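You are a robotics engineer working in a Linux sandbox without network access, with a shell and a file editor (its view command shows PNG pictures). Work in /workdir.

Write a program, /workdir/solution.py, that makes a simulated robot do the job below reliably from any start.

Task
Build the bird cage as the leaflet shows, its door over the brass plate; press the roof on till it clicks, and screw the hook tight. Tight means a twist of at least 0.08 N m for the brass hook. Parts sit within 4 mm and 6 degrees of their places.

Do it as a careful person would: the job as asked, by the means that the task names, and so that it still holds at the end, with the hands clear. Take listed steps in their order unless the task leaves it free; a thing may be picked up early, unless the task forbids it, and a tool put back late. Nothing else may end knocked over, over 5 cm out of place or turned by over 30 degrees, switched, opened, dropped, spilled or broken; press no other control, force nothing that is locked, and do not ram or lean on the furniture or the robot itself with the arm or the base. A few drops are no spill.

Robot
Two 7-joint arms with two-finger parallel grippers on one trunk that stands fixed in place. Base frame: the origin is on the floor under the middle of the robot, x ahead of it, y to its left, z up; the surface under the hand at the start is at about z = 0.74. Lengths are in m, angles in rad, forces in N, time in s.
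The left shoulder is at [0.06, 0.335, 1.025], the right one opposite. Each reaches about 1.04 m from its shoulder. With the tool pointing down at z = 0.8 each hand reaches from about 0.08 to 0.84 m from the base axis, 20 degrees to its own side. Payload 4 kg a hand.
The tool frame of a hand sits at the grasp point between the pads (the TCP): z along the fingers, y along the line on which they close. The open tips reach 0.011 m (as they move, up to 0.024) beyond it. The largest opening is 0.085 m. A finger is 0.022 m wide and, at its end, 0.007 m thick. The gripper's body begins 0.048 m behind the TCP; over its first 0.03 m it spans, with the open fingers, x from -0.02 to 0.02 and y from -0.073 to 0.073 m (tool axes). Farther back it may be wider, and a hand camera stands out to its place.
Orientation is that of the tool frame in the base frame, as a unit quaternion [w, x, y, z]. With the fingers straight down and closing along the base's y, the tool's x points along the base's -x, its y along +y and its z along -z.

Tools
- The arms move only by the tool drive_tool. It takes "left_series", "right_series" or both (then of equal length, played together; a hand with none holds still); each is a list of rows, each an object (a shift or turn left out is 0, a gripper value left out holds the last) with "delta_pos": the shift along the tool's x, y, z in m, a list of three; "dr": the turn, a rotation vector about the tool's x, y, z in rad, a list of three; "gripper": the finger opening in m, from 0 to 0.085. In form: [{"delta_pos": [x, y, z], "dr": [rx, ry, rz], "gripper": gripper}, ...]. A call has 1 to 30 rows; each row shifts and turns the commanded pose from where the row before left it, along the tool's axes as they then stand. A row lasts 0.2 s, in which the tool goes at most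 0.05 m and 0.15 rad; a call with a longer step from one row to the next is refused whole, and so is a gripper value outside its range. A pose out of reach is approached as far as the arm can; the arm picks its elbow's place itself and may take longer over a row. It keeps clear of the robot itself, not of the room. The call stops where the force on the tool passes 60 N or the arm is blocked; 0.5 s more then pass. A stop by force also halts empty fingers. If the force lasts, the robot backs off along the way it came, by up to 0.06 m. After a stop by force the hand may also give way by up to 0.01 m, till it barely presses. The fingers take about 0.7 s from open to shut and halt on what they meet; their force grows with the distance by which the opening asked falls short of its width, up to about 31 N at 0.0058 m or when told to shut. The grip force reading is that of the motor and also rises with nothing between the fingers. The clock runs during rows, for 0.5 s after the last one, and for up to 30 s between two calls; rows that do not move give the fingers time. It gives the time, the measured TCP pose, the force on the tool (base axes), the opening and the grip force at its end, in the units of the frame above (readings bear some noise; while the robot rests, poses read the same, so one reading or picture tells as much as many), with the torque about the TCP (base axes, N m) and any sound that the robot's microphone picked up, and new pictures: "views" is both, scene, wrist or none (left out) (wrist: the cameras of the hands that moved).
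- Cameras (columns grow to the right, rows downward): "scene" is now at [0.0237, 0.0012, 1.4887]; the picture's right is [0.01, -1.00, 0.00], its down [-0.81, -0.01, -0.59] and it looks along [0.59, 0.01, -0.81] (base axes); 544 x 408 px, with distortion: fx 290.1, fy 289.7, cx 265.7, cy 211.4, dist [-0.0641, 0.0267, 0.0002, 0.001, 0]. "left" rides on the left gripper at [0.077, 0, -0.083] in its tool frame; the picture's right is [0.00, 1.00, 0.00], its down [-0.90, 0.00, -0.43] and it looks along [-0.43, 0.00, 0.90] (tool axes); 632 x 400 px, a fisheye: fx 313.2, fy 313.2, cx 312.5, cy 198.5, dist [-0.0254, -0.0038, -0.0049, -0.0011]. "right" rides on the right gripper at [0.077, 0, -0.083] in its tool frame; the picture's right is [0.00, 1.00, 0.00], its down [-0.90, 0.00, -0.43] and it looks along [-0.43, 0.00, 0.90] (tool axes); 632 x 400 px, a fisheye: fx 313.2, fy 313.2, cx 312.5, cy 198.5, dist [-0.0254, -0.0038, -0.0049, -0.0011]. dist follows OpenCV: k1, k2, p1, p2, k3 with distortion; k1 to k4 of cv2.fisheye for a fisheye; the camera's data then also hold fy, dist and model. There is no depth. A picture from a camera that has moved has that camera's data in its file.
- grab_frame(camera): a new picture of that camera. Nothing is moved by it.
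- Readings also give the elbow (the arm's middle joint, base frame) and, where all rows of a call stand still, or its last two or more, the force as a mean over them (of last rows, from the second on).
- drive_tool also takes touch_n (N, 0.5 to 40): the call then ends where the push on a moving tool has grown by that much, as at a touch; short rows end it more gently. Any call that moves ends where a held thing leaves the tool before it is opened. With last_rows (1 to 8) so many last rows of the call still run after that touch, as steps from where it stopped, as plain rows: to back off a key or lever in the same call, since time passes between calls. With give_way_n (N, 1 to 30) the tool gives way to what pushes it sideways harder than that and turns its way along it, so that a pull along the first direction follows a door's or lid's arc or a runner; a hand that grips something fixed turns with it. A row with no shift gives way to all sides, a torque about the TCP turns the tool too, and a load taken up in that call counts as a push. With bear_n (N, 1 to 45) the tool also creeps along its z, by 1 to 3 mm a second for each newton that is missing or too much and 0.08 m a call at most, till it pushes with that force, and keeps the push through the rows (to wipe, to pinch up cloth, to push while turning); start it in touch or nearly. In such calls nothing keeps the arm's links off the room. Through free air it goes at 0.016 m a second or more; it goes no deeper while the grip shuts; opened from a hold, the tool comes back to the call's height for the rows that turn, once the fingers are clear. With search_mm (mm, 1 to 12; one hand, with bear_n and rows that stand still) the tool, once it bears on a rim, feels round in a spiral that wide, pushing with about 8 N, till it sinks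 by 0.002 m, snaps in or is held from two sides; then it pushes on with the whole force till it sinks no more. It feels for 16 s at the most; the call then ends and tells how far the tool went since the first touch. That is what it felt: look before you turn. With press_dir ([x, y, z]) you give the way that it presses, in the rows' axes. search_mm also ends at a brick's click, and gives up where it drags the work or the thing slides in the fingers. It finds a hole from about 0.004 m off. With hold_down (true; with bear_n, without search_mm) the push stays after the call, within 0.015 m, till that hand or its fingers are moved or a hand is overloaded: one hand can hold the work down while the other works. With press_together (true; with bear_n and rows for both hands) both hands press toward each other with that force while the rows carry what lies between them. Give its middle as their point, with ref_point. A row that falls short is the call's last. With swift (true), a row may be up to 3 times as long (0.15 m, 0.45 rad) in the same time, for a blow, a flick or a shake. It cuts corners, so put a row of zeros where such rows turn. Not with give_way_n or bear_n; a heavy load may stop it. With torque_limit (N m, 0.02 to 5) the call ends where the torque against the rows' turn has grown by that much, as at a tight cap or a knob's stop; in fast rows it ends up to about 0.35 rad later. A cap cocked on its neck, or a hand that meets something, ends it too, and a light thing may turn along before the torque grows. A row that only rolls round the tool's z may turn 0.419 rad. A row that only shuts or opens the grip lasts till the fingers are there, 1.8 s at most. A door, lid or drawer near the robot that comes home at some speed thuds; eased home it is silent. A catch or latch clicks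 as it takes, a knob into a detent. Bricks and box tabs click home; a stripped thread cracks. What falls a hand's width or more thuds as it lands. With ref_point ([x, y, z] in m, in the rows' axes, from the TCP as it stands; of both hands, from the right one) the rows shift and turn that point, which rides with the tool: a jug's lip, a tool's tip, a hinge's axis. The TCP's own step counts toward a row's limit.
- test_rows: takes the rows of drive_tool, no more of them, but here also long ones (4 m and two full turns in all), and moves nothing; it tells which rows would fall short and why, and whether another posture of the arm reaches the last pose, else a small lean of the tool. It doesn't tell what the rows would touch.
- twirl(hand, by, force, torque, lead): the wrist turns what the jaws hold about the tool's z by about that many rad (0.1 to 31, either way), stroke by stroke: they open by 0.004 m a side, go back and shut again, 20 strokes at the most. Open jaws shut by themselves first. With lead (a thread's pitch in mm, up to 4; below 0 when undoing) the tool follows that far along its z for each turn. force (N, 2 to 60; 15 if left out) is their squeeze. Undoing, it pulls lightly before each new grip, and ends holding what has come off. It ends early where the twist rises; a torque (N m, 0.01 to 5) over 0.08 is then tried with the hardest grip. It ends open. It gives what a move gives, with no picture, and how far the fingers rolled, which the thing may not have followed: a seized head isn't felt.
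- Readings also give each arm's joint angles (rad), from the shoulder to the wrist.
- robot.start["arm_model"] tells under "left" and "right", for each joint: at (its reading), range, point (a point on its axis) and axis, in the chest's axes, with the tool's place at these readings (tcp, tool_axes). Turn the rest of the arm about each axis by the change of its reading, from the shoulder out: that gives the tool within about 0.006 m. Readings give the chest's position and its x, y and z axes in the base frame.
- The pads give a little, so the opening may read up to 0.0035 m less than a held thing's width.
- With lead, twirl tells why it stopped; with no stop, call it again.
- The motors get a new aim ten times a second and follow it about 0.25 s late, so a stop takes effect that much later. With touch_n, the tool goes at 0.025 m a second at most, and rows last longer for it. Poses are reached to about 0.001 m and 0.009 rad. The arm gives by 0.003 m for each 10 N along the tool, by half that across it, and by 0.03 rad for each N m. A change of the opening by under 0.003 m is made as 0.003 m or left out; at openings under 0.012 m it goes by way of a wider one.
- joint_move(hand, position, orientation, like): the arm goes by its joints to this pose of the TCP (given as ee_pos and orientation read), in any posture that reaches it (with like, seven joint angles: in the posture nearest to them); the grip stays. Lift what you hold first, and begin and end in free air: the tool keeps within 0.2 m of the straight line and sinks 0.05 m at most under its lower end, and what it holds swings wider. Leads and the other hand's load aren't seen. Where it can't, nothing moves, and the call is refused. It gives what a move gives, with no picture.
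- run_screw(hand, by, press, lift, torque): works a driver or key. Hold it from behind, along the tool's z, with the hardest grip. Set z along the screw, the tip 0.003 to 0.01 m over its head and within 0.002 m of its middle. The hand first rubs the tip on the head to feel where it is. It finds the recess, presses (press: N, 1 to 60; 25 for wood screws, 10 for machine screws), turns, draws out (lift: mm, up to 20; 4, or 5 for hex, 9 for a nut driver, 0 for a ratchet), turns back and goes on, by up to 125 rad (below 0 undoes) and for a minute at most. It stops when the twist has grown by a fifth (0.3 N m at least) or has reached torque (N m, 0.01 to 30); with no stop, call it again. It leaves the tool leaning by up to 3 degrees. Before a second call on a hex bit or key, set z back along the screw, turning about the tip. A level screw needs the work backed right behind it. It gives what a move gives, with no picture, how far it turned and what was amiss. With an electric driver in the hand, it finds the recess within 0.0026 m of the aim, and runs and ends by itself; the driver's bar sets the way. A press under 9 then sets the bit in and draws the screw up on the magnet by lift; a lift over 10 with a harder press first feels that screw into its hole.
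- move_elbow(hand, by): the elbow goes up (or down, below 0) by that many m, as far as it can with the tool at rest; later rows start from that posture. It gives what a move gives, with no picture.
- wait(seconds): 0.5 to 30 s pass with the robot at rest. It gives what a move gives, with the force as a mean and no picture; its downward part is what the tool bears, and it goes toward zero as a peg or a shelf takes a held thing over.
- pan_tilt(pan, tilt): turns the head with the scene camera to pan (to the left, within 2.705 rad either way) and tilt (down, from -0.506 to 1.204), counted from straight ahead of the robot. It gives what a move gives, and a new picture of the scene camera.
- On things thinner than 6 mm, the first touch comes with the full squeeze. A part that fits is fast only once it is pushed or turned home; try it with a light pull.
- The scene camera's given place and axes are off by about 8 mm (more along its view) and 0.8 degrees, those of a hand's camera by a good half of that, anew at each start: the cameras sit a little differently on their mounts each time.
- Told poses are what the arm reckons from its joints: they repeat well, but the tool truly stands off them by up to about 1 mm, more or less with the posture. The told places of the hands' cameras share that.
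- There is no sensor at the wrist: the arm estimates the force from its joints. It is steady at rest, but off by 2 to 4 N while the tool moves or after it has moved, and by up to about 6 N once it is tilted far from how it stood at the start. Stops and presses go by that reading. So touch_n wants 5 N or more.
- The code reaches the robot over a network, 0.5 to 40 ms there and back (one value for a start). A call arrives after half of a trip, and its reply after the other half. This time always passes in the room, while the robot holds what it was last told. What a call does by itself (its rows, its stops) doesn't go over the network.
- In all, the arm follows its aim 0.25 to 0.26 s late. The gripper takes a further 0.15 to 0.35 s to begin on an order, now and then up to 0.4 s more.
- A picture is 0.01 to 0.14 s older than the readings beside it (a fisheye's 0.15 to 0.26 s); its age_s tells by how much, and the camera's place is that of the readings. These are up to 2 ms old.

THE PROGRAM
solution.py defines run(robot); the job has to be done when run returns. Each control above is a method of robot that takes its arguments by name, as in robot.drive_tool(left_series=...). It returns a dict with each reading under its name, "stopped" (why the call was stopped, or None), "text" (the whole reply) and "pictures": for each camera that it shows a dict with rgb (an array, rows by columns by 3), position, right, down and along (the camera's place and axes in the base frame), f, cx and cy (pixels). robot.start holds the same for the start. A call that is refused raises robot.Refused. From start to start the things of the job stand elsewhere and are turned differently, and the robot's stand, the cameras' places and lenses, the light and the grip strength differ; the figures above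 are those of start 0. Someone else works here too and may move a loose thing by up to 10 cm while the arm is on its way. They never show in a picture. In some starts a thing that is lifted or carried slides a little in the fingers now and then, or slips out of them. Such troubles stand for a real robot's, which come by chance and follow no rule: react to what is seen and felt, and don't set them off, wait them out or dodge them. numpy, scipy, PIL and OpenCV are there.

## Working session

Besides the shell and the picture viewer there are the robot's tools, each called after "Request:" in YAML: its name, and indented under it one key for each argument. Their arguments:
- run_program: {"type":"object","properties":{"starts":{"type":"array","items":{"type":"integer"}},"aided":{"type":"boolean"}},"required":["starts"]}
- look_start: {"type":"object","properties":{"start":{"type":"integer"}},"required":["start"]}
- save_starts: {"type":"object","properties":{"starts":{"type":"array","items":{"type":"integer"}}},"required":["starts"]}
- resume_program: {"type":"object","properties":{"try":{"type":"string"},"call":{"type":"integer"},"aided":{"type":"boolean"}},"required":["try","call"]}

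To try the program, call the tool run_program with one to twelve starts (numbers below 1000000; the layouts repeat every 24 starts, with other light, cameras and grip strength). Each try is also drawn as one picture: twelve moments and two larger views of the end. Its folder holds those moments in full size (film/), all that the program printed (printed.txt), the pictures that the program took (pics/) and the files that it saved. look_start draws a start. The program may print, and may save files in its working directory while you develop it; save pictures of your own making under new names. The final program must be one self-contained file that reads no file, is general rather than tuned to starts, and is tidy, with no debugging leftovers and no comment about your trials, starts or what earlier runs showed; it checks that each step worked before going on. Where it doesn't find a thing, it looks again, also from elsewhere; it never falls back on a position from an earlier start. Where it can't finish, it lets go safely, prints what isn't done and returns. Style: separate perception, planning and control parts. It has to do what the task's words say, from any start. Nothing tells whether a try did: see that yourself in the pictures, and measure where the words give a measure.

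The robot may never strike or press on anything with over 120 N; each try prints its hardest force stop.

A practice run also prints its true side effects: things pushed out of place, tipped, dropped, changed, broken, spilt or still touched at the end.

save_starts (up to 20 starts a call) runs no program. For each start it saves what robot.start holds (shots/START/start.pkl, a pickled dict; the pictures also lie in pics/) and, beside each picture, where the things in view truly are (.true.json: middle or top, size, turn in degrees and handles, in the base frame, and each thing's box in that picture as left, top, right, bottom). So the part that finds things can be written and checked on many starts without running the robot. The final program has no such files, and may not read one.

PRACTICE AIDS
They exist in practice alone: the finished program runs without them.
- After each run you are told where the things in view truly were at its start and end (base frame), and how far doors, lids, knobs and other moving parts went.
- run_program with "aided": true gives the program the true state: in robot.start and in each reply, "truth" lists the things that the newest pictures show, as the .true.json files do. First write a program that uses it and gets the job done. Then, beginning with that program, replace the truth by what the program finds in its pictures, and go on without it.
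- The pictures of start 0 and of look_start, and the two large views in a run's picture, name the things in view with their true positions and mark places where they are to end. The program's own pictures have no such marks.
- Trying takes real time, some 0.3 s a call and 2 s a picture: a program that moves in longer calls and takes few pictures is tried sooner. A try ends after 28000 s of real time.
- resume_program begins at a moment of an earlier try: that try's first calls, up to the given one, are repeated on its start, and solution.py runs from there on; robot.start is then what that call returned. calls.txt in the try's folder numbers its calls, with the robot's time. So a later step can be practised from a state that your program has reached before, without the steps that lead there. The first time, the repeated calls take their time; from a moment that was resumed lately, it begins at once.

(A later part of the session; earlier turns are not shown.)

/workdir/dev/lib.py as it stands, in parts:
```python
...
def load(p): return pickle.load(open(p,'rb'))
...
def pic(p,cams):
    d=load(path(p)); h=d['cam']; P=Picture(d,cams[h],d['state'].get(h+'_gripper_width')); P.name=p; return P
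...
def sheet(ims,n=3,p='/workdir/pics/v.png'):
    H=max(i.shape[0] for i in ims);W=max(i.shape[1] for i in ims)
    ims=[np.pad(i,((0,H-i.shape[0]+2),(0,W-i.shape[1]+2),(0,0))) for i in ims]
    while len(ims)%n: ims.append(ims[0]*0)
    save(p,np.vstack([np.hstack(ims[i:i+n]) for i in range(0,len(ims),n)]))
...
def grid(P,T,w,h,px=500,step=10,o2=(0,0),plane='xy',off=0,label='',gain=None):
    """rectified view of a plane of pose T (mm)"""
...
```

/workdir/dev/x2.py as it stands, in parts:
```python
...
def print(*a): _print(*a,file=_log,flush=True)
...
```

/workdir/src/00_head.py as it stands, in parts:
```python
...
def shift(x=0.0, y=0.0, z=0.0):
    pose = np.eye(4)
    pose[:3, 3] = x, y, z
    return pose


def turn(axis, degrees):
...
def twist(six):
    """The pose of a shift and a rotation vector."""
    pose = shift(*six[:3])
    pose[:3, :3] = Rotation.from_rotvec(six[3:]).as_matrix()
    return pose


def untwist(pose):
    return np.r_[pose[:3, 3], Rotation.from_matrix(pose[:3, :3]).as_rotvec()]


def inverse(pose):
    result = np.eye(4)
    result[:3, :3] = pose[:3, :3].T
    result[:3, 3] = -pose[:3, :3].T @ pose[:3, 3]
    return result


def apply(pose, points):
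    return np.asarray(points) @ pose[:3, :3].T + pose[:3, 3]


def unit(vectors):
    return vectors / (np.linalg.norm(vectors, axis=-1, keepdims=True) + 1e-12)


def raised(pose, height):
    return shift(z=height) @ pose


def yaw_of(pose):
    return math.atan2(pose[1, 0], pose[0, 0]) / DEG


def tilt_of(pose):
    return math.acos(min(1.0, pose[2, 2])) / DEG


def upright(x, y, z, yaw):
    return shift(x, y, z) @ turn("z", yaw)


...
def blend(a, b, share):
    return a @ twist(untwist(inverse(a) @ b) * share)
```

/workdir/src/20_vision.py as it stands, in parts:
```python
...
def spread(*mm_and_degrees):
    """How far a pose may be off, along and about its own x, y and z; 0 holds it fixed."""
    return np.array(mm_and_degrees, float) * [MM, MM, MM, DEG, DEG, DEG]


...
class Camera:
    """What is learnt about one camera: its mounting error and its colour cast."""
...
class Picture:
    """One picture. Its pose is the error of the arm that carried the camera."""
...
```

View /workdir/pics/v.png

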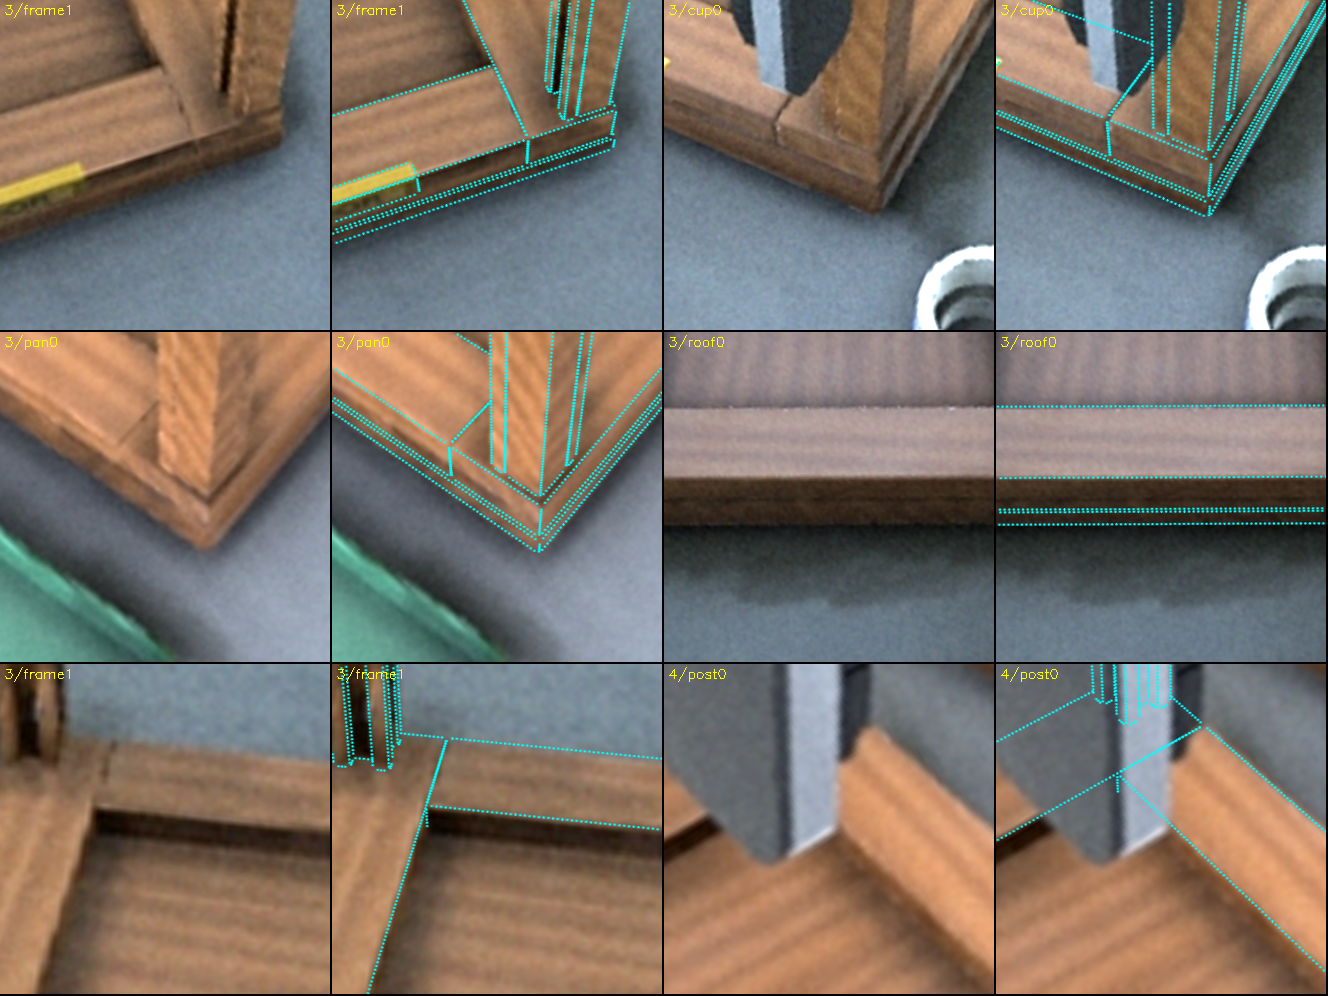

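```bash
cd /workdir && python3 - <<'EOF'
import pickle
for s in range(12):
    d=pickle.load(open(f'shots/{s}/start.pkl','rb'))
    print(s,d['chest position'],d['chest axes'],d['left_ee_pos'],d['left_orientation'],d['right_ee_pos'],d['right_orientation'],d['head pan, tilt'])
print(d.keys()); print(d['pictures']['left'].keys())
EOF
head -30 runs/007_start0/calls.txt | cut -c1-170; tail -3 runs/007_start0/calls.txt | cut -c1-150; sed -n 1,40p runs/007_start0/log.txt | cut -c1-230
```

```text
0 [0.0002, 0.0, 1.0248] [[1.0, 0.0, 0.0], [0.0, 1.0, 0.0], [0.0, 0.0, 1.0]] [0.4262, 0.1729, 1.0926] [0.0, 0.0, 1.0, 0.0] [0.431, -0.1596, 1.104] [-0.001, 0.0, 1.0, -0.001] [0.014, 0.935]
1 [0.0001, -0.0001, 1.0247] [[1.0, 0.0, 0.0], [0.0, 1.0, 0.0], [0.0, 0.0, 1.0]] [0.507, 0.194, 1.0068] [-0.001, 0.001, 1.0, 0.001] [0.4186, -0.191, 1.0747] [0.001, 0.0, 1.0, 0.001] [0.009, 0.859]
2 [0.0001, -0.0001, 1.0248] [[1.0, 0.0, 0.0], [0.0, 1.0, 0.0], [0.0, 0.0, 1.0]] [0.3238, 0.5575, 1.141] [0.0, 0.0, 1.0, -0.001] [0.4295, -0.1648, 1.0713] [0.0, 0.0, 1.0, 0.0] [-0.033, 0.855]
3 [0.0001, 0.0001, 1.0248] [[1.0, 0.0, 0.0], [0.0, 1.0, 0.0], [0.0, 0.0, 1.0]] [0.4209, 0.1856, 1.1024] [0.001, -0.001, 1.0, 0.0] [0.5085, -0.1917, 1.023] [0.0, 0.0, 1.0, 0.0] [0.009, 0.826]
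4 [0.0, -0.0, 1.0247] [[1.0, 0.0, 0.0], [0.0, 1.0, 0.0], [0.0, 0.0, 1.0]] [0.5099, 0.7413, 1.0028] [0.0, 0.001, 1.0, 0.0] [0.51, -0.1882, 1.0141] [0.0, 0.0, 1.0, 0.0] [0.017, 0.756]
5 [-0.0002, -0.0, 1.0246] [[1.0, 0.0, 0.0], [0.0, 1.0, 0.0], [0.0, 0.0, 1.0]] [0.5074, 0.7445, 1.0008] [0.001, 0.0, 1.0, 0.0] [0.425, -0.1762, 1.0882] [0.001, 0.001, 1.0, 0.001] [0.098, 0.866]
6 [-0.0, 0.0, 1.0248] [[1.0, 0.0, 0.0], [0.0, 1.0, 0.0], [0.0, 0.0, 1.0]] [0.3264, 0.554, 1.1469] [-0.001, 0.0, 1.0, 0.0] [0.4835, -0.2481, 1.0038] [0.0, 0.0, 1.0, 0.0] [-0.068, 0.969]
7 [-0.0, -0.0001, 1.0249] [[1.0, 0.0, 0.0], [0.0, 1.0, 0.0], [0.0, 0.0, 1.0]] [0.5023, 0.7488, 0.998] [0.001, 0.0, 1.0, 0.0] [0.4146, -0.1991, 1.0927] [0.001, 0.002, 1.0, 0.001] [0.182, 0.721]
8 [0.0, -0.0001, 1.0249] [[1.0, 0.0, 0.0], [0.0, 1.0, 0.0], [0.0, 0.0, 1.0]] [0.3229, 0.5581, 1.1282] [0.0, 0.0, 1.0, 0.0] [0.4687, -0.275, 1.0519] [0.0, 0.001, 1.0, 0.0] [0.066, 0.763]
9 [0.0001, -0.0002, 1.0247] [[1.0, 0.0, 0.0], [0.0, 1.0, 0.0], [0.0, 0.0, 1.0]] [0.3158, 0.5672, 1.1457] [-0.001, 0.0, 1.0, 0.0] [0.479, -0.2564, 1.046] [0.0, 0.001, 1.0, 0.001] [-0.087, 0.909]
10 [0.0001, -0.0001, 1.0248] [[1.0, 0.0, 0.0], [0.0, 1.0, 0.0], [0.0, 0.0, 1.0]] [0.3236, 0.5588, 1.1697] [0.001, -0.001, 1.0, 0.0] [0.4946, -0.2253, 1.0003] [0.0, 0.0, 1.0, 0.0] [0.051, 0.78]
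11 [0.0001, -0.0002, 1.025] [[1.0, 0.0, 0.0], [0.0, 1.0, 0.0], [0.0, 0.0, 1.0]] [0.494, 0.226, 1.0113] [0.0, 0.0, 1.0, -0.001] [0.5054, -0.1996, 1.0467] [0.0, 0.0, 1.0, -0.001] [0.073, 0.848]
dict_keys(['stopped', 'text', 'time', 'left_ee_pos', 'left_orientation', 'left_contact_force', 'left_torque', 'left_gripper_width', 'left_gripper_force', 'left_joint angles', 'left_elbow', 'right_ee_pos', 'right_orientation', 'right_contact_force', 'right_torque', 'right_gripper_width', 'right_gripper_force', 'right_joint angles', 'right_elbow', 'chest position', 'chest axes', 'head pan, tilt', 'pictures', 'arm_model'])
dict_keys(['position', 'right', 'down', 'along', 'f', 'cx', 'cy', 'fy', 'dist', 'model', 'age_s', 'rgb'])
1 1.3 s drive_tool
2 9.9 s joint_move
3 11.5 s drive_tool
4 12.6 s drive_tool
5 14.1 s drive_tool
6 16.5 s drive_tool
7 19.0 s drive_tool
8 21.2 s drive_tool
9 23.3 s drive_tool
10 24.7 s drive_tool
11 26.4 s drive_tool
12 28.1 s drive_tool
13 34.6 s joint_move
14 36.5 s drive_tool
15 37.6 s drive_tool
16 39.4 s drive_tool
17 40.9 s drive_tool
18 43.2 s drive_tool
19 44.3 s drive_tool
20 45.4 s drive_tool
21 46.5 s drive_tool
22 48.6 s drive_tool
23 50.7 s drive_tool
24 55.4 s joint_move
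25 55.4 s grab_frame
26 68.8 s joint_move
27 70.1 s drive_tool
28 70.1 s grab_frame
29 71.6 s drive_tool
30 74.5 s joint_move
67 151.9 s drive_tool
68 151.9 s grab_frame
69 154.2 s drive_tool
r go [ 0.3995 -0.2502  1.1003] e [-0.5 -0.2  0.3] [ 0.2  0.  -0. ] F [0.6, 0.6, 1.4] [-0.21, 0.35, -0.06] w 0.0853 q [-0.25  0.12 -0.54  1.58  0.06  1.46  2.85] t 1.3
l jm [0.5558 0.2639 1.021 ] e [ 0.  -0.1  0.1] [-0.   0.2 -0.1] F [-0.4, -0.1, 2.1] [-0.01, -0.08, -0.12] w 0.0853 q [ 0.14  0.48  0.02  1.31 -0.01  1.36 -0.14] t 9.9
      like [ 0.14  0.48  0.    1.31  0.    1.35 -0.16] 0
l go [0.5559 0.2636 0.8305] e [ 0.1 -0.4 -0.4] [ 0.  -0.1 -0.1] F [-0.6, 0.1, 2.4] [-0.08, -0.12, 0.12] w 0.03 q [ 0.14  0.69  0.01  1.62 -0.01  0.84 -0.14] t 11.5
l go [0.5556 0.2636 0.7701] e [-0.2 -0.4 -0.8] [ 0.  -0.1 -0.1] F [-1.5, 0.4, 2.4] [-0.1, -0.14, -0.02] w 0.03 q [ 0.14  0.79  0.01  1.66 -0.01  0.69 -0.14] t 12.6
l grip 0.0000 26.3 [0.5558 0.2636 0.7713] e [ 0.  -0.4  0.4] [ 0.  -0.1 -0.1] F [-1.4, -0.2, 2.0] [0.03, -0.13, -0.07] w 0.0027 q [ 0.14  0.78  0.01  1.66 -0.01  0.7  -0.14] t 14.1
l go [0.5566 0.2641 0.9907] e [ 0.8  0.1 -0.2] [ 0.1 -0.1 -0.1] F [-2.3, 2.1, 1.1] [-0.25, -0.3, -0.12] w 0.0027 q [ 0.14  0.5   0.02  1.38 -0.    1.26 -0.14] t 16.5
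l go [0.6154 0.0497 0.9807] e [0.4 0.7 0.7] [0.  0.1 0. ] F [-0.8, 0.3, 1.5] [-0.03, -0.04, -0.1] w 0.0027 q [ 0.47  0.83  0.    0.81 -0.    1.51 -0.46] t 19.0
l go [0.6148 0.0488 0.8198] e [-0.2 -0.2 -0.2] [ 0.   0.1 -0.1] F [1.8, 0.3, 1.7] [-0.12, 0.3, -0.08] w 0.0027 q [ 0.47  0.95  0.    1.09 -0.    1.11 -0.46] t 21.2
   >> stopped in row 8 (left hand): the force on the tool changed by as much as was asked; the commanded pose now lies on the row's line, as far along as the tool got
l go [0.6144 0.0494 0.7941] e [-0.6  0.4 34.1] [ 0.   0.1 -0.1] F [0.9, 0.7, 3.6] [-0.03, 0.1, -0.12] w 0.0027 q [ 0.47  0.98  0.    1.11 -0.    1.05 -0.46] t 23.3
l grip 0.0120 0.1 [0.6156 0.0495 0.7943] e [1.2 0.1 0.2] [0. 0. 0.] F [1.4, 0.5, 2.1] [-0.12, 0.15, -0.09] w 0.012 q [ 0.47  0.98  0.    1.11 -0.    1.06 -0.46] t 24.7
l go [0.6143 0.0487 1.0142] e [-0.1 -0.7  0.1] [0.  0.  0.1] F [0.7, -0.6, 2.1] [0.04, 0.12, -0.08] w 0.012 q [ 0.47  0.82  0.01  0.71 -0.    1.61 -0.46] t 26.4
l grip 0.0850 0.1 [0.6143 0.0487 1.014 ] e [-0.1 -0.7 -0.1] [0. 0. 0.] F [-0.4, 0.4, 2.8] [-0.07, -0.1, -0.07] w 0.0853 q [ 0.47  0.82  0.01  0.71 -0.    1.61 -0.46] t 28.1
l jm [0.567  0.2243 1.0279] e [ 0.5  0.  -0.1] [ 0.   0.3 -0.4] F [0.7, 0.3, 3.3] [-0.01, 0.51, -0.21] w 0.0853 q [ 0.95  0.2   0.67  2.36 -0.39 -0.41  0.13] t 34.6
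      like [ 1.    0.23  0.71  2.34 -0.41 -0.41  0.11] -10
l go [0.5962 0.224  0.8274] e [-0.3 -0.3 -0.6] [-0.  -0.2 -0. ] F [2.3, 1.0, 4.3] [-0.05, 0.85, -0.16] w 0.0853 q [ 0.59  0.9   0.34  2.4  -0.17 -1.1  -0.32] t 36.5
l go [0.6403 0.2226 0.8026] e [ 0.5 -0.2 -0.4] [ 0.1 -0.   0.1] F [3.4, -0.6, 1.9] [-0.01, 0.62, 0.08] w 0.0853 q [ 0.55  0.97  0.33  2.25 -0.15 -1.03 -0.32] t 37.6
l grip 0.0000 30.4 [0.6398 0.2231 0.8029] e [ 0.   0.3 -0.1] [ 0.1 -0.2  0.1] F [2.1, -1.0, 1.6] [0.0, 0.52, 0.14] w 0.068 q [ 0.55  0.97  0.33  2.25 -0.15 -1.03 -0.32] t 39.4
l go [0.6409 0.2381 0.8031] e [-0.4  0.3  0.1] [-0.  -0.1  0.6] F [3.5, 0.4, 2.3] [-0.08, 0.54, 0.35] w 0.068 q [ 0.42  0.98  0.36  2.27  0.12 -1.14 -0.33] t 40.9
l go [0.5736 0.2494 0.8031] e [ 1.2 -0.6  0.1] [ 0.1 -0.3 -0. ] F [6.0, 0.4, 6.4] [0.05, 0.91, -0.25] w 0.068 q [ 0.39  1.02  0.35  2.48  0.12 -1.4  -0.29] t 43.2
l go [0.5737 0.2592 0.8026] e [-0.8  0.  -0.4] [-0.   0.2  0.6] F [2.8, -1.0, 5.0] [-0.07, 0.68, 0.06] w 0.068 q [ 0.31  1.02  0.39  2.48  0.3  -1.43 -0.26] t 44.3
l go [0.5774 0.2684 0.8026] e [ 0.1  0.2 -0.4] [-0.2 -0.1  0.9] F [1.5, 0.6, 4.0] [-0.12, 0.42, 0.08] w 0.068 q [ 0.23  1.03  0.45  2.44  0.48 -1.46 -0.25] t 45.4
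rack [0.6791 0.2312 0.    ] -110
l grip 0.0850 0.0 [0.5773 0.2677 0.8026] e [ 0.  -0.5 -0.4] [-0.2 -0.1 -0.2] F [0.7, 1.2, 1.9] [-0.02, 0.33, -0.22] w 0.0848 q [ 0.22  1.03  0.45  2.44  0.51 -1.46 -0.24] t 46.5
l go [0.5449 0.2794 0.823 ] e [ 0.2 -0.6 -0. ] [-0.  -0.1 -0.1] F [3.0, -0.8, 5.0] [0.14, 0.82, -0.14] w 0.0848 q [-0.37  0.96 -0.25  2.53  0.39 -1.25  0.37] t 48.6
l go [0.5446 0.2796 1.023 ] e [-0.1 -0.4 -0. ] [ 0.2  0.2 -0. ] F [3.3, -0.1, 3.7] [0.09, 0.78, -0.17] w 0.0848 q [-1.19  0.46 -1.31  2.38 -0.04 -0.36  0.55] t 50.7
l jm [0.6644 0.2407 0.9963] e [-0.   0.  -0.3] [-0.   0.1  0. ] F [1.7, 0.5, 1.4] [-0.06, 0.27, -0.16] w 0.0848 q [ 0.1   0.58 -0.03  1.25 -0.05  1.05  0.25] t 55.4
      like [ 0.13  0.58  0.    1.26 -0.07  1.05  0.25] 0
r jm [ 0.4749 -0.3307  0.9995] e [-0.1  0.4 -0.5] [-0.1 -0.2  0. ] F [1.0, 0.0, 1.1] [-0.08, 0.43, 0.0] w 0.0853 q [ 0.04  0.3   0.05  1.66 -0.02  1.18 -1.55] t 68.8
      like [ 0.01  0.3   0.    1.66 -0.    1.19 -1.58] 0
r go [ 0.4744 -0.3308  0.8697] e [-0.6  0.3 -0.8] [-0.1 -0.1  0. ] F [0.9, -0.1, 0.5] [-0.08, 0.24, 0.02] w 0.0853 q [ 0.01  0.47  0.02  1.88 -0.01  0.79 -1.56] t 70.1
r go [ 0.4748 -0.3307  1.0003] e [-0.2  0.4  0.3] [-0.1 -0.2  0. ] F [0.1, -0.3, 1.0] [-0.09, 0.24, -0.15] w 0.0853 q [ 0.03  0.29  0.04  1.66 -0.01  1.18 -1.56] t 71.6
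r jm [ 0.4749 -0.3823  1.    ] e [-0.1 -0.2  0. ] [-0.2  0.2 -0.2] F [0.5, -2.4, 0.9] [0.06, 0.37, 0.06] w 0.0853 q [-0.57  0.56  0.01  1.54 -0.63  1.54 -0.8 ] t 74.5
      like [-0.57  0.56 -0.    1.55 -0.64  1.53 -0.81] 0
r go [ 0.4752 -0.3822  0.852 ] e [ 0.2 -0.1 -0.6] [ 0.3  0.1 -0. ] F [0.0, -1.7, 1.2] [-0.17, 0.4, -0.07] w 0.0853 q [-0.58  0.8   0.    1.68 -0.68  1.25 -0.57] t 75.8
r go [ 0.4749 -0.3818  1.0002] e [-0.1  0.3  0.2] [-0.1  0.1 -0.2] F [0.5, -0.8, 0.5] [0.05, 0.27, -0.13] w 0.0853 q [-0.57  0.56  0.02  1.55 -0.64  1.54 -0.8 ] t 77.1
r jm [ 0.4893 -0.349   1.0003] e [-0.2  0.5  0.3] [ 0.1 -0.2  0.1] F [0.7, -0.5, 0.6] [-0.23, 0.42, -0.19] w 0.0853 q [-0.19  0.53 -0.01  1.35 -0.19  1.55 -0.57] t 79.1
      like [-0.18  0.53 -0.    1.35 -0.2   1.55 -0.58] 0
r go [ 0.4887 -0.3495  0.8678] e [-0.8 -0.   0.2] [ 0.3 -0.1 -0. ] F [1.3, -0.4, 1.4] [-0.06, 0.39, -0.01] w 0.0853 q [-0.2   0.68 -0.01  1.56 -0.2   1.2  -0.5 ] t 80.4
```

```bash
cd /workdir && cat > src/40_reach.py <<'EOF'
# ======================================================================================
# Planning: what the arms can reach
# ======================================================================================

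SIGN = {"left": 1, "right": -1}
UPPER_ARM, FOREARM, WRIST = 0.4208, 0.3144, 0.3095
WRIST_LIMITS = np.array([3.054, 2.042, 3.054])
SWIVELS = np.arange(-40, 51, 10) * DEG      # of the elbow about the shoulder-wrist line, from straight up
TOO_HARD = 30.0

Posture = namedtuple("Posture", "strain joints elbow")


def shoulder(side):
    return np.array([0.06, 0.335 * SIGN[side], 1.025])


def wrist_of(poses):
    return poses[..., :3, 3] - WRIST * poses[..., :3, 2]


def posture(side, poses):
    """The easiest way to hold the arm through a path: its strain, first joints and elbows."""
    poses = np.reshape(poses, (-1, 4, 4))
    line = wrist_of(poses) - shoulder(side)
    span = np.linalg.norm(line, axis=1, keepdims=True)
    if span.max() > UPPER_ARM + FOREARM - 0.003 or span.min() < 0.255:
        return Posture(np.inf, None, None)
    line = line / span
    above = unit(UP - line * line[:, 2:])
    outward = np.cross(above, line) * SIGN[side]
    along = (UPPER_ARM ** 2 - FOREARM ** 2 + span ** 2) / (2 * span)
    swivel = SWIVELS[:, None, None]
    upper = along * line + np.sqrt(UPPER_ARM ** 2 - along ** 2) * (np.cos(swivel) * above + np.sin(swivel) * outward)
    fore = unit(span * line - upper)
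    hinge = unit(np.cross(upper, fore))
    hand = np.stack([np.cross(hinge, fore), hinge, fore], -2) @ (poses[:, :3, :3] * (-1, -1, 1))
    wrists = np.array([np.stack([np.arctan2(flip * hand[..., 1, 2], flip * hand[..., 0, 2]),
                                 flip * np.arccos(np.clip(hand[..., 2, 2], -1, 1)),
                                 np.arctan2(flip * hand[..., 2, 1], -flip * hand[..., 2, 0])], -1)
                       for flip in (1, -1)])
    elbows = shoulder(side) + upper
    margin = (WRIST_LIMITS - abs(np.unwrap(wrists, axis=2))).min((2, 3))
    strain = ((SWIVELS / 0.7) ** 2 + (wrists[..., 0] ** 2).max(2) / 4
              + (np.maximum(0.45 - margin, 0) / 0.12) ** 2 + np.where(margin < 0.08, np.inf, 0)
              + (np.maximum(0.3 - abs(wrists[..., 1]).min(2), 0) / 0.12) ** 2
              + (np.maximum(abs(elbows[..., 1]).max(1) - 0.48, 0) / 0.03) ** 2
              + (max(span.max() - 0.70, 0) / 0.012) ** 2 + (max(0.30 - span.min(), 0) / 0.02) ** 2)
    flip, best = np.unravel_index(strain.argmin(), strain.shape)
    joints = np.r_[shoulder_joints(unit(upper[best, 0]), fore[best, 0], line[0]), wrists[flip, best, 0]]
    joints[::2] *= SIGN[side] * np.array([-1, 1, 1, 1])
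    return Posture(strain[flip, best], joints, elbows[best])


def shoulder_joints(upper, fore, heading):
    lean = 1 if upper[:2] @ heading[:2] >= 0 else -1
    first, second = math.atan2(lean * upper[1], lean * upper[0]), lean * math.acos(upper[2])
    x, y, z = fore @ (turn("z", first / DEG) @ turn("y", second / DEG))[:3, :3]
    return first, second, math.atan2(y, x), math.acos(z)


def line_path(start, end, step=0.04, angle=7.0):
    """Poses along a straight way, without its start."""
    distance, degrees = gap(start, end)
    count = max(1, math.ceil(distance / step), math.ceil(degrees / angle))
    return [blend(start, end, (k + 1) / count) for k in range(count)]


def swing_path(start, end, long_way=False, step=0.035, angle=7.0):
    """Poses that take the wrist straight across while the hand turns about the vertical."""
    yaw = yaw_of(end @ inverse(start))
    yaw -= math.copysign(360, yaw) * long_way
    rest = untwist(inverse(turn("z", yaw) @ start) @ end) * (0, 0, 0, 1, 1, 1)
    a, b = wrist_of(start), wrist_of(end)
    swept = abs(yaw) * DEG * np.linalg.norm(start[:2, 2]) + np.linalg.norm(rest)
    count = math.ceil(max((np.linalg.norm(b - a) + WRIST * swept) / step,
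                          (abs(yaw) + np.linalg.norm(rest) / DEG) / angle, 1))
    path = []
    for share in np.arange(1, count + 1) / count:
        pose = turn("z", yaw * share) @ start @ twist(rest * share)
        pose[:3, 3] = a + share * (b - a) + WRIST * pose[:3, 2]
        path.append(pose)
    return path


def viewpoint(target, azimuth, elevation, distance, roll=0):
    """The tool pose whose camera looks at target along a heading, tipped down by elevation."""
    camera = (shift(*target) @ turn("z", azimuth) @ turn("y", 90 + elevation)
              @ turn("z", roll - 90) @ shift(z=-distance))
    return camera @ inverse(MOUNT)


EOF
cat > src/60_arm.py <<'EOF'
# ======================================================================================
# Control: the arms
# ======================================================================================

class Trouble(Exception):
    """A step did not go as planned."""


class Rig:
    """The robot and its newest readings."""

    def __init__(self, robot):
        self.robot = robot
        self.readings = dict(robot.start)

    def call(self, control, **arguments):
        try:
            reply = getattr(self.robot, control)(**arguments)
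        except self.robot.Refused as refusal:
            raise Trouble(f"the robot refused {control}: {refusal}") from refusal
        self.readings.update(reply)
        return reply


class Arm:
    """One arm. Its aim is the pose last commanded."""
    WIDE = 0.085

    def __init__(self, rig, side):
        self.rig, self.side = rig, side
        self.camera = Camera(side)
        self.aim = self.pose

    def reading(self, name):
        return np.array(self.rig.readings[f"{self.side}_{name}"])

    @property
    def pose(self):
        pose = shift(*self.reading("ee_pos"))
        pose[:3, :3] = Rotation.from_quat(np.roll(self.reading("orientation"), -1)).as_matrix()
        return pose

    @property
    def opening(self):
        return float(self.reading("gripper_width"))

    def _play(self, rows, **options):
        return self.rig.call("drive_tool", **{f"{self.side}_series": rows}, **options)

    def follow(self, path, opening=None, **options):
        """Drives through the poses, one to a row. Returns why it stopped, or None."""
        steps = [untwist(inverse(a) @ b) for a, b in zip([self.aim] + path, path)]
        rows = [{"delta_pos": step[:3].tolist(), "dr": step[3:].tolist()} for step in steps]
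        if opening is not None:
            rows[0]["gripper"] = float(opening)
        self.aim = path[-1]
        for first in range(0, len(rows), 30):
            stopped = self._play(rows[first:first + 30], **options)["stopped"]
            if stopped:
                self.aim = self.pose
                return stopped
        if "bear_n" in options or "give_way_n" in options or gap(self.aim, self.pose)[0] > 5 * MM:
            self.aim = self.pose
        return None

    def move(self, goal, step=0.04, angle=7.0, **options):
        return self.follow(line_path(self.aim, goal, step, angle), **options)

    def travel(self, goal, joints=None):
        """Goes by the joints, so that it arrives in a chosen posture."""
        joints = posture(self.side, goal).joints if joints is None else joints
        if joints is None:
            raise Trouble(f"the {self.side} arm cannot reach its next pose")
        quaternion = np.roll(Rotation.from_matrix(goal[:3, :3]).as_quat(), 1)
        reply = self.rig.call("joint_move", hand=self.side, position=goal[:3, 3].tolist(),
                              orientation=quaternion.tolist(), like=joints.tolist())
        self.aim = self.pose if reply["stopped"] else goal
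        if gap(self.pose, goal)[0] > 10 * MM:
            raise Trouble(f"the {self.side} arm was stopped on its way: {reply['stopped']}")

    def grip(self, opening):
        self._play([{"gripper": float(opening)}])
        return self.opening

    def look(self):
        self.rig.call("wait", seconds=0.5)
        reply = self.rig.call("grab_frame", camera=self.side)
        return Picture(reply["pictures"][self.side], self.camera, self.opening)


EOF
cat > dev/debug.py <<'EOF'


# ---------------------------------------------------------------- development only
import pickle, time, sys, traceback
np.set_printoptions(suppress=True, precision=2, linewidth=200)
_log = open('log.txt', 'w')
def log(*a): print(*a, file=_log, flush=True)
def mmdeg(T): return untwist(T) / spread(1, 1, 1, 1, 1, 1)
def xyzyaw(T): return 'None' if T is None else '(%.4f %.4f %.4f y%.2f t%.2f)' % (*T[:3, 3], yaw_of(T), tilt_of(T))
_KN = {'time', 'chest position', 'chest axes', 'head pan, tilt', 'truth'}
DEV = {'calls': 0, 'pics': 0, 'truth': {}, 'tag': '', 'things': None}
_call = Rig.call
def _dev_call(self, control, **a):
    DEV['calls'] += 1
    try: r = _call(self, control, **a)
    except Trouble as e: log('   REFUSED', e); raise
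    extra = [l for l in r['text'].split('\n') if l.split(':')[0] not in _KN and not l.startswith(('left_', 'right_', 'picture')) and 'joints allow' not in l]
    if control == 'grab_frame':
        cam = a['camera']; d = dict(r['pictures'][cam]); d['cam'] = cam; d['truth'] = r.get('truth'); d['tag'] = DEV['tag']
        d['state'] = {k: v for k, v in self.readings.items() if k not in ('pictures', 'arm_model', 'truth')}
        if DEV['things']: d['things'] = {t.name: t.pose for t in DEV['things']}
        name = 'p%03d' % DEV['pics']; DEV['pics'] += 1; DEV['last'] = d
        pickle.dump(d, open(name + '.pkl', 'wb')); log('  #%d' % DEV['calls'], name, cam, DEV['tag'])
    elif control != 'wait':
        for h in ('left', 'right'):
            if a.get('hand') == h or h + '_series' in a:
                opts = {k: v for k, v in a.items() if k not in ('hand', 'position', 'orientation', 'like') and 'series' not in k}
                log('  #%d' % DEV['calls'], h[0], control[:5], len(a.get(h + '_series', [])), opts or '', r[h + '_ee_pos'], 'F', r[h + '_contact_force'], r[h + '_torque'], 'w', r[h + '_gripper_width'],
                    'q', np.array(r[h + '_joint angles']), 'ey %.2f' % r[h + '_elbow'][1], 't', r['time'])
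    if extra and control != 'grab_frame': log('      >>', ' | '.join(extra)[:400])
    return r
Rig.call = _dev_call
def snap(arm, tag):
    DEV['tag'] = tag; p = arm.look(); DEV['tag'] = ''; return p
EOF
cat > dev/build.py <<'EOF'
"""build.py [final | experiment.py ...]"""
import glob,sys
s=''.join(open(f).read() for f in sorted(glob.glob('/workdir/src/*.py'))).rstrip()+'\n'
if sys.argv[1:]!=['final']:
    s+=open('/workdir/dev/debug.py').read()
    for f in sys.argv[1:]: s+='\n'+open(f).read()
compile(s,'solution.py','exec'); open('/workdir/solution.py','w').write(s); print(len(s.splitlines()),'lines')
EOF
cat > dev/e6.py <<'EOF'
def tool_at(x,y,z,yaw,pitch=0): return shift(x,y,z)@turn('z',yaw)@turn('y',-pitch)@turn('x',180)   # camera on +x side of heading
def run(robot):
    rig=Rig(robot); L=Arm(rig,'left'); R=Arm(rig,'right')
    def peek(arm,t,az,el,d,roll,tag,direct=False):
        g=viewpoint(t,az,el,d,roll); p=posture(arm.side,g); log(tag,'strain',p.strain,g[:3,3])
        if p.strain>TOO_HARD: return
        try:
            h=0 if direct else max(0,1.03-g[2,3]); 
            if h and posture(arm.side,[raised(g,h),g]).strain>TOO_HARD: log('no approach'); return
            arm.travel(raised(g,h),posture(arm.side,[raised(g,h),g]).joints)
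            if h: arm.move(g)
            snap(arm,tag)
            if h: arm.move(raised(g,h))
        except Trouble as e: log(e)
    L.move(raised(L.aim,.08))
    # hand from the side
    L.travel(tool_at(.5,.12,1.02,0))
    peek(R,(.5,.12,1.13),90,20,.3,180,'hand side open',True)
    L.grip(.006); snap(R,'hand side shut')
    L.move(tool_at(.5,.12,1.02,-90)); snap(R,'hand front shut'); L.grip(.085); snap(R,'hand front open'); L.grip(.035); snap(R,'hand front 35')
    L.move(tool_at(.5,.12,1.02,0)); L.move(tool_at(.5,.12,1.02,90)); snap(R,'hand back 35'); L.grip(.085)
    R.travel(tool_at(.38,-.38,1.1,0))
    c=upright(.679,.23,.74,-107)
    at=lambda u,n,z: apply(c,np.array([u,n,z])*MM)
    for t,az,el,d,roll,tag in [(at(0,100,115),-17,88,.2,0,'rings top'),(at(0,100,115),-107,75,.2,0,'rings top2'),(at(0,100,115),-130,55,.22,0,'rings side'),(at(0,100,115),-165,70,.2,0,'rings back'),
        (at(0,-92,80),-17,60,.19,180,'runner'),(at(0,-92,80),-17,75,.2,180,'runner top'),(at(0,-92,70),-60,55,.21,180,'runner side'),(at(0,-92,70),20,50,.21,180,'runner side'),
        ((.511,.378,.77),0,85,.18,0,'perch'),((.511,.378,.77),0,50,.19,180,'perch'),((.511,.378,.77),60,60,.19,0,'perch'),((.511,.378,.77),170,70,.19,0,'perch')]:
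        peek(L,t,az,el,d,roll,tag)
EOF
python3 dev/build.py dev/e6.py; python3 - <<'EOF'
exec(open('/workdir/dev/lib.py').read())
exec(open('/workdir/dev/e6.py').read())
print(posture('left',shift(.4262,.1729,1.0926)@turn('y',180)))
print(viewpoint((.5,.12,1.13),90,20,.3,180),posture('right',viewpoint((.5,.12,1.13),90,20,.3,180)),posture('right',viewpoint((.5,.12,1.13),90,20,.3,0)))
print(viewpoint((.5,0,.8),0,90,.3,0)@MOUNT, tool_at(.5,0,1,0,20))
EOF
```

```text
850 lines
Posture(strain=np.float64(0.06622552986525555), joints=array([-0.01,  0.24, -0.56,  1.47,  0.13,  1.47,  2.59]), elbow=array([[0.16, 0.34, 1.43]]))
[[-0.   -1.    0.    0.5 ]
 [-0.71  0.    0.7  -0.05]
 [-0.7   0.   -0.71  1.23]
 [ 0.    0.    0.    1.  ]] Posture(strain=np.float64(0.14711419654625754), joints=array([ 0.16,  0.32, -0.  ,  1.18, -0.77,  1.51, -1.73]), elbow=array([[ 0.19, -0.31,  1.42]])) Posture(strain=np.float64(0.6080239367191341), joints=array([-0.3 ,  0.62, -0.3 ,  1.83, -1.48,  1.55,  2.42]), elbow=array([[ 0.29, -0.41,  1.37]]))
[[-0.  -1.   0.   0.5]
 [-1.   0.   0.   0. ]
 [-0.  -0.  -1.   1.1]
 [ 0.   0.   0.   1. ]] [[ 0.94 -0.    0.34  0.5 ]
 [ 0.   -1.   -0.    0.  ]
 [ 0.34  0.   -0.94  1.  ]
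 [ 0.    0.    0.    1.  ]]
```

Request:
resume_program:
  try: "007_start0"
  call: 25
  aided: true

```text
start 0: the program ran to its end; ended at 187 s after 63 calls; force stops 0; side effects: none; picture: runs/008_start0/film.png
truly, at the start (base frame, m): side grille middle [0.72, 0.22, 0.832], turned -92.0 degrees; side grille middle [0.775, 0.218, 0.832], turned -92.0 degrees; back grille middle [0.844, 0.216, 0.832], turned -92.0 degrees; front grille middle [0.659, 0.222, 0.832], turned -92.0 degrees; sliding door middle [0.466, -0.299, 0.794], turned -90.0 degrees; floor pan middle [0.557, 0.195, 0.751], turned -89.0 degrees; wooden perch middle [0.511, 0.378, 0.772], turned -86.0 degrees; seed cup middle [0.48, -0.171, 0.755], turned -105.0 degrees; seed cup middle [0.55, -0.269, 0.755], turned -101.0 degrees; cage roof middle [0.728, -0.295, 0.771], turned -78.0 degrees; brass hook middle [0.476, -0.369, 0.79], turned 0.0 degrees; door holder middle [0.475, -0.324, 0.761], turned -90.0 degrees; perch holder middle [0.511, 0.378, 0.757], turned -86.0 degrees; cage frame middle [0.615, -0.02, 0.834], turned -90.0 degrees
truly, at the end (base frame, m): side grille middle [0.653, 0.238, 0.832], turned -107.0 degrees; side grille middle [0.705, 0.223, 0.832], turned -107.0 degrees; back grille middle [0.771, 0.204, 0.832], turned -107.0 degrees; front grille middle [0.594, 0.262, 0.832], turned -107.0 degrees; sliding door middle [0.466, -0.299, 0.794], turned -90.0 degrees; floor pan middle [0.615, -0.019, 0.769], turned -90.0 degrees; wooden perch middle [0.511, 0.378, 0.772], turned -86.0 degrees; seed cup middle [0.48, -0.171, 0.755], turned -105.0 degrees; seed cup middle [0.55, -0.269, 0.755], turned -101.0 degrees; cage roof middle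 [0.728, -0.295, 0.771], turned -78.0 degrees; brass hook middle [0.476, -0.369, 0.79], turned 0.0 degrees; perch holder middle [0.511, 0.378, 0.757], turned -86.0 degrees; grille holder middle [0.679, 0.23, 0.765], turned -107.0 degrees; door holder middle [0.475, -0.324, 0.761], turned -90.0 degrees; cage frame middle [0.615, -0.02, 0.834], turned -90.0 degrees
```

```bash
cd /workdir && grep -E "p0|strain|>>|REF|appro" runs/008_start0/log.txt | cut -c1-150; cat >> dev/lib.py <<'EOF'
def show(names,n=3,s=1.0,gain=None):
    ims=[]
    for nm in names:
        d=load(path(nm)); im=d['rgb']; g=gain or min(2.0,110/np.median(im)); im=np.clip(im*g,0,255).astype(np.uint8)
        if d['down'][2]>0: im=im[::-1,::-1]
        im=cv2.resize(im,None,fx=s,fy=s,interpolation=cv2.INTER_CUBIC); cv2.putText(im,nm+' '+d.get('tag',''),(4,14),0,0.5,(255,255,0),1); ims.append(im)
    sheet(ims,n)
EOF
python3 -c "
exec(open('dev/lib.py').read())
show(['8/p%03d'%i for i in range(6)],3,.9)"
```

```text
hand side open strain 0.14711419654625754 [ 0.5  -0.05  1.23]
  #5 p000 right hand side open
  #8 p001 right hand side shut
  #11 p002 right hand front shut
  #14 p003 right hand front open
  #17 p004 right hand front 35
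  #21 p005 right hand back 35
rings top strain 0.0030329865934291722 [0.74 0.21 0.95]
  #27 p006 left rings top
rings top2 strain inf [0.79 0.25 0.93]
rings side strain inf [0.83 0.27 0.93]
rings back strain inf [0.84 0.22 0.93]
runner strain 0.4460473225283415 [0.58 0.26 0.91]
  #32 p007 left runner
runner top strain 1.1024280615938338 [0.6  0.25 0.92]
  #37 p008 left runner top
runner side strain 0.007836834191715712 [0.58 0.28 0.91]
  #42 p009 left runner side
runner side strain 0.012594959682148603 [0.55 0.24 0.91]
  #47 p010 left runner side
perch strain 2.360371846168515 [0.47 0.38 0.84]
  #52 p011 left perch
perch strain 0.13147653387717897 [0.48 0.38 0.85]
  #57 p012 left perch
perch strain 0.7590136651277914 [0.48 0.32 0.82]
  #62 p013 left perch
perch strain inf [0.57 0.37 0.84]
```

View /workdir/pics/v.png

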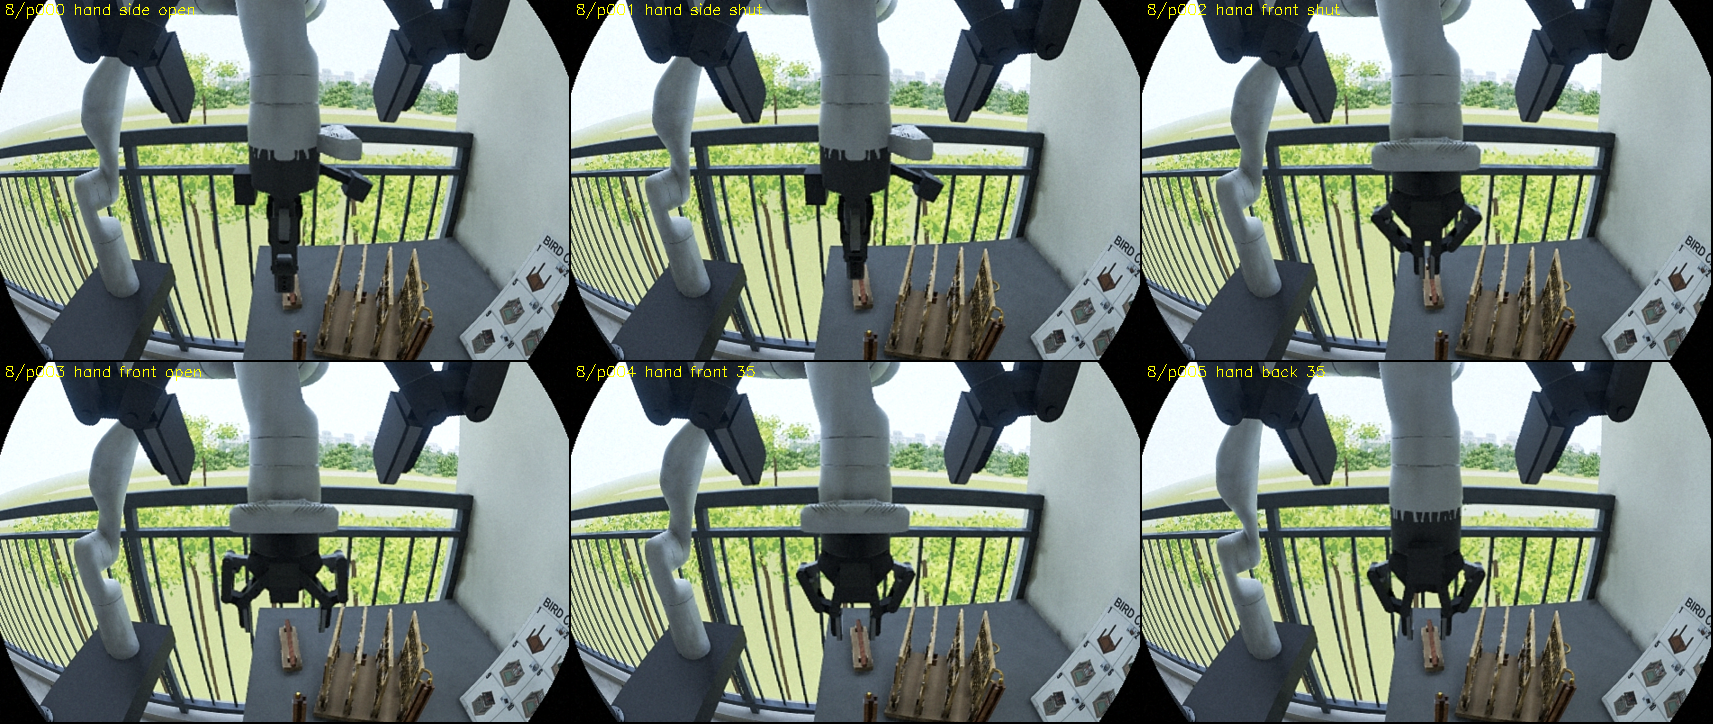

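```bash
cd /workdir && cat >> dev/lib.py <<'EOF'
def cams0():
    cams={h:Camera(h) for h in('left','right')}
    cams['left'].pose=twist(spread(2.8,2.2,-1.8,-.48,-.54,0)); cams['right'].pose=twist(spread(-.5,-6,-2.8,-.36,.1,.32)); return cams
def toolpose(nm,h):
    s=load(path(nm))['state']; T=shift(*s[h+'_ee_pos']); T[:3,:3]=Rotation.from_quat(np.roll(s[h+'_orientation'],-1)).as_matrix(); return T
EOF
python3 - <<'EOF'
exec(open('/workdir/dev/lib.py').read())
c=cams0(); ims=[]
for n,pl in [('8/p001','xz'),('8/p002','yz'),('8/p003','yz')]:
    P=pic(n,c); T=toolpose(n,'left')@turn('x',180)
    ims.append(grid(P,T,220,260,560,10,(10 if pl=='xz' else 0,95),pl,label=n,gain=2.2))
sheet(ims,3)
EOF
```

```text
(no output)
```

View /workdir/pics/v.png

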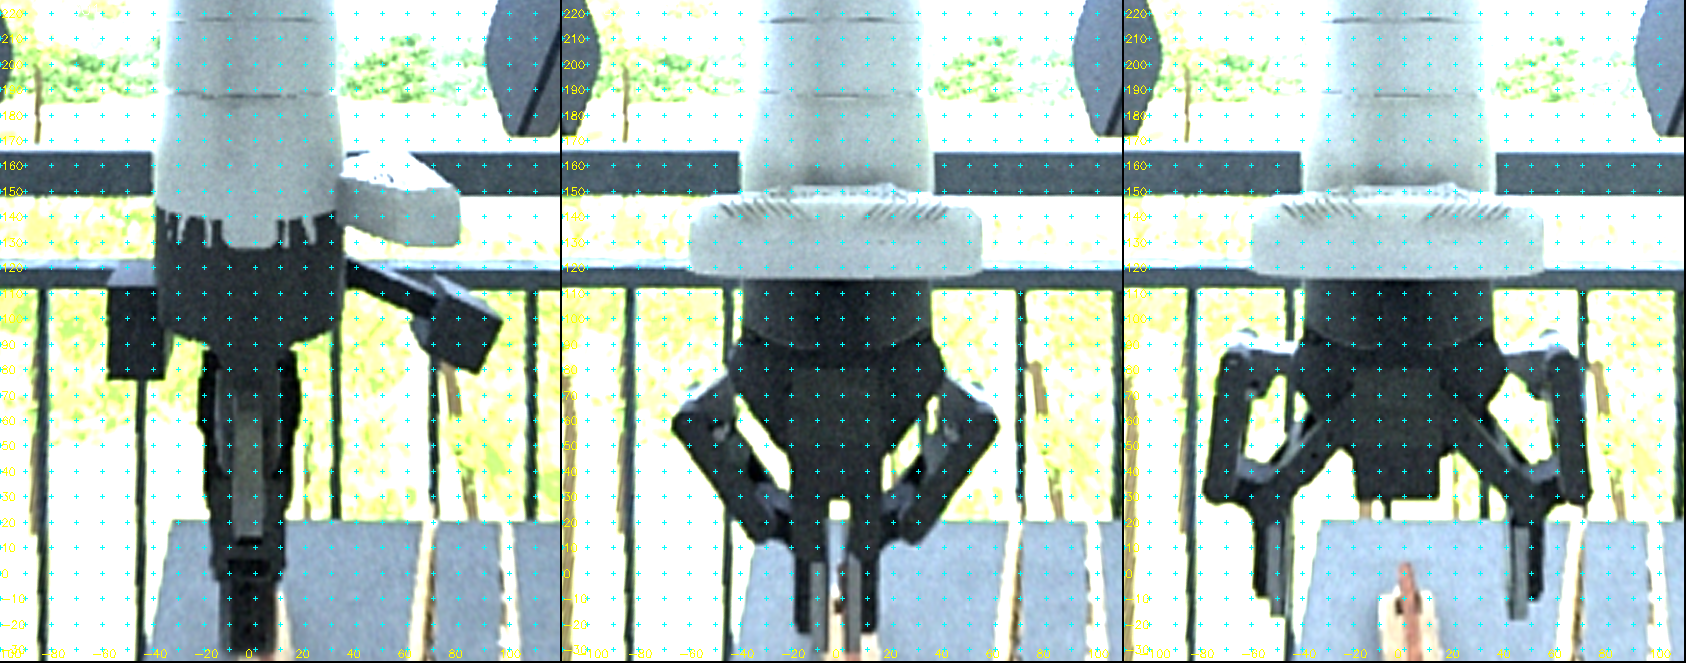

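```bash
cd /workdir && python3 -c "
exec(open('dev/lib.py').read())
show(['8/p%03d'%i for i in (6,7,8,9,10,11,12,13)]+['5/g1'],3,.95)"
```

```text
(no output)
```

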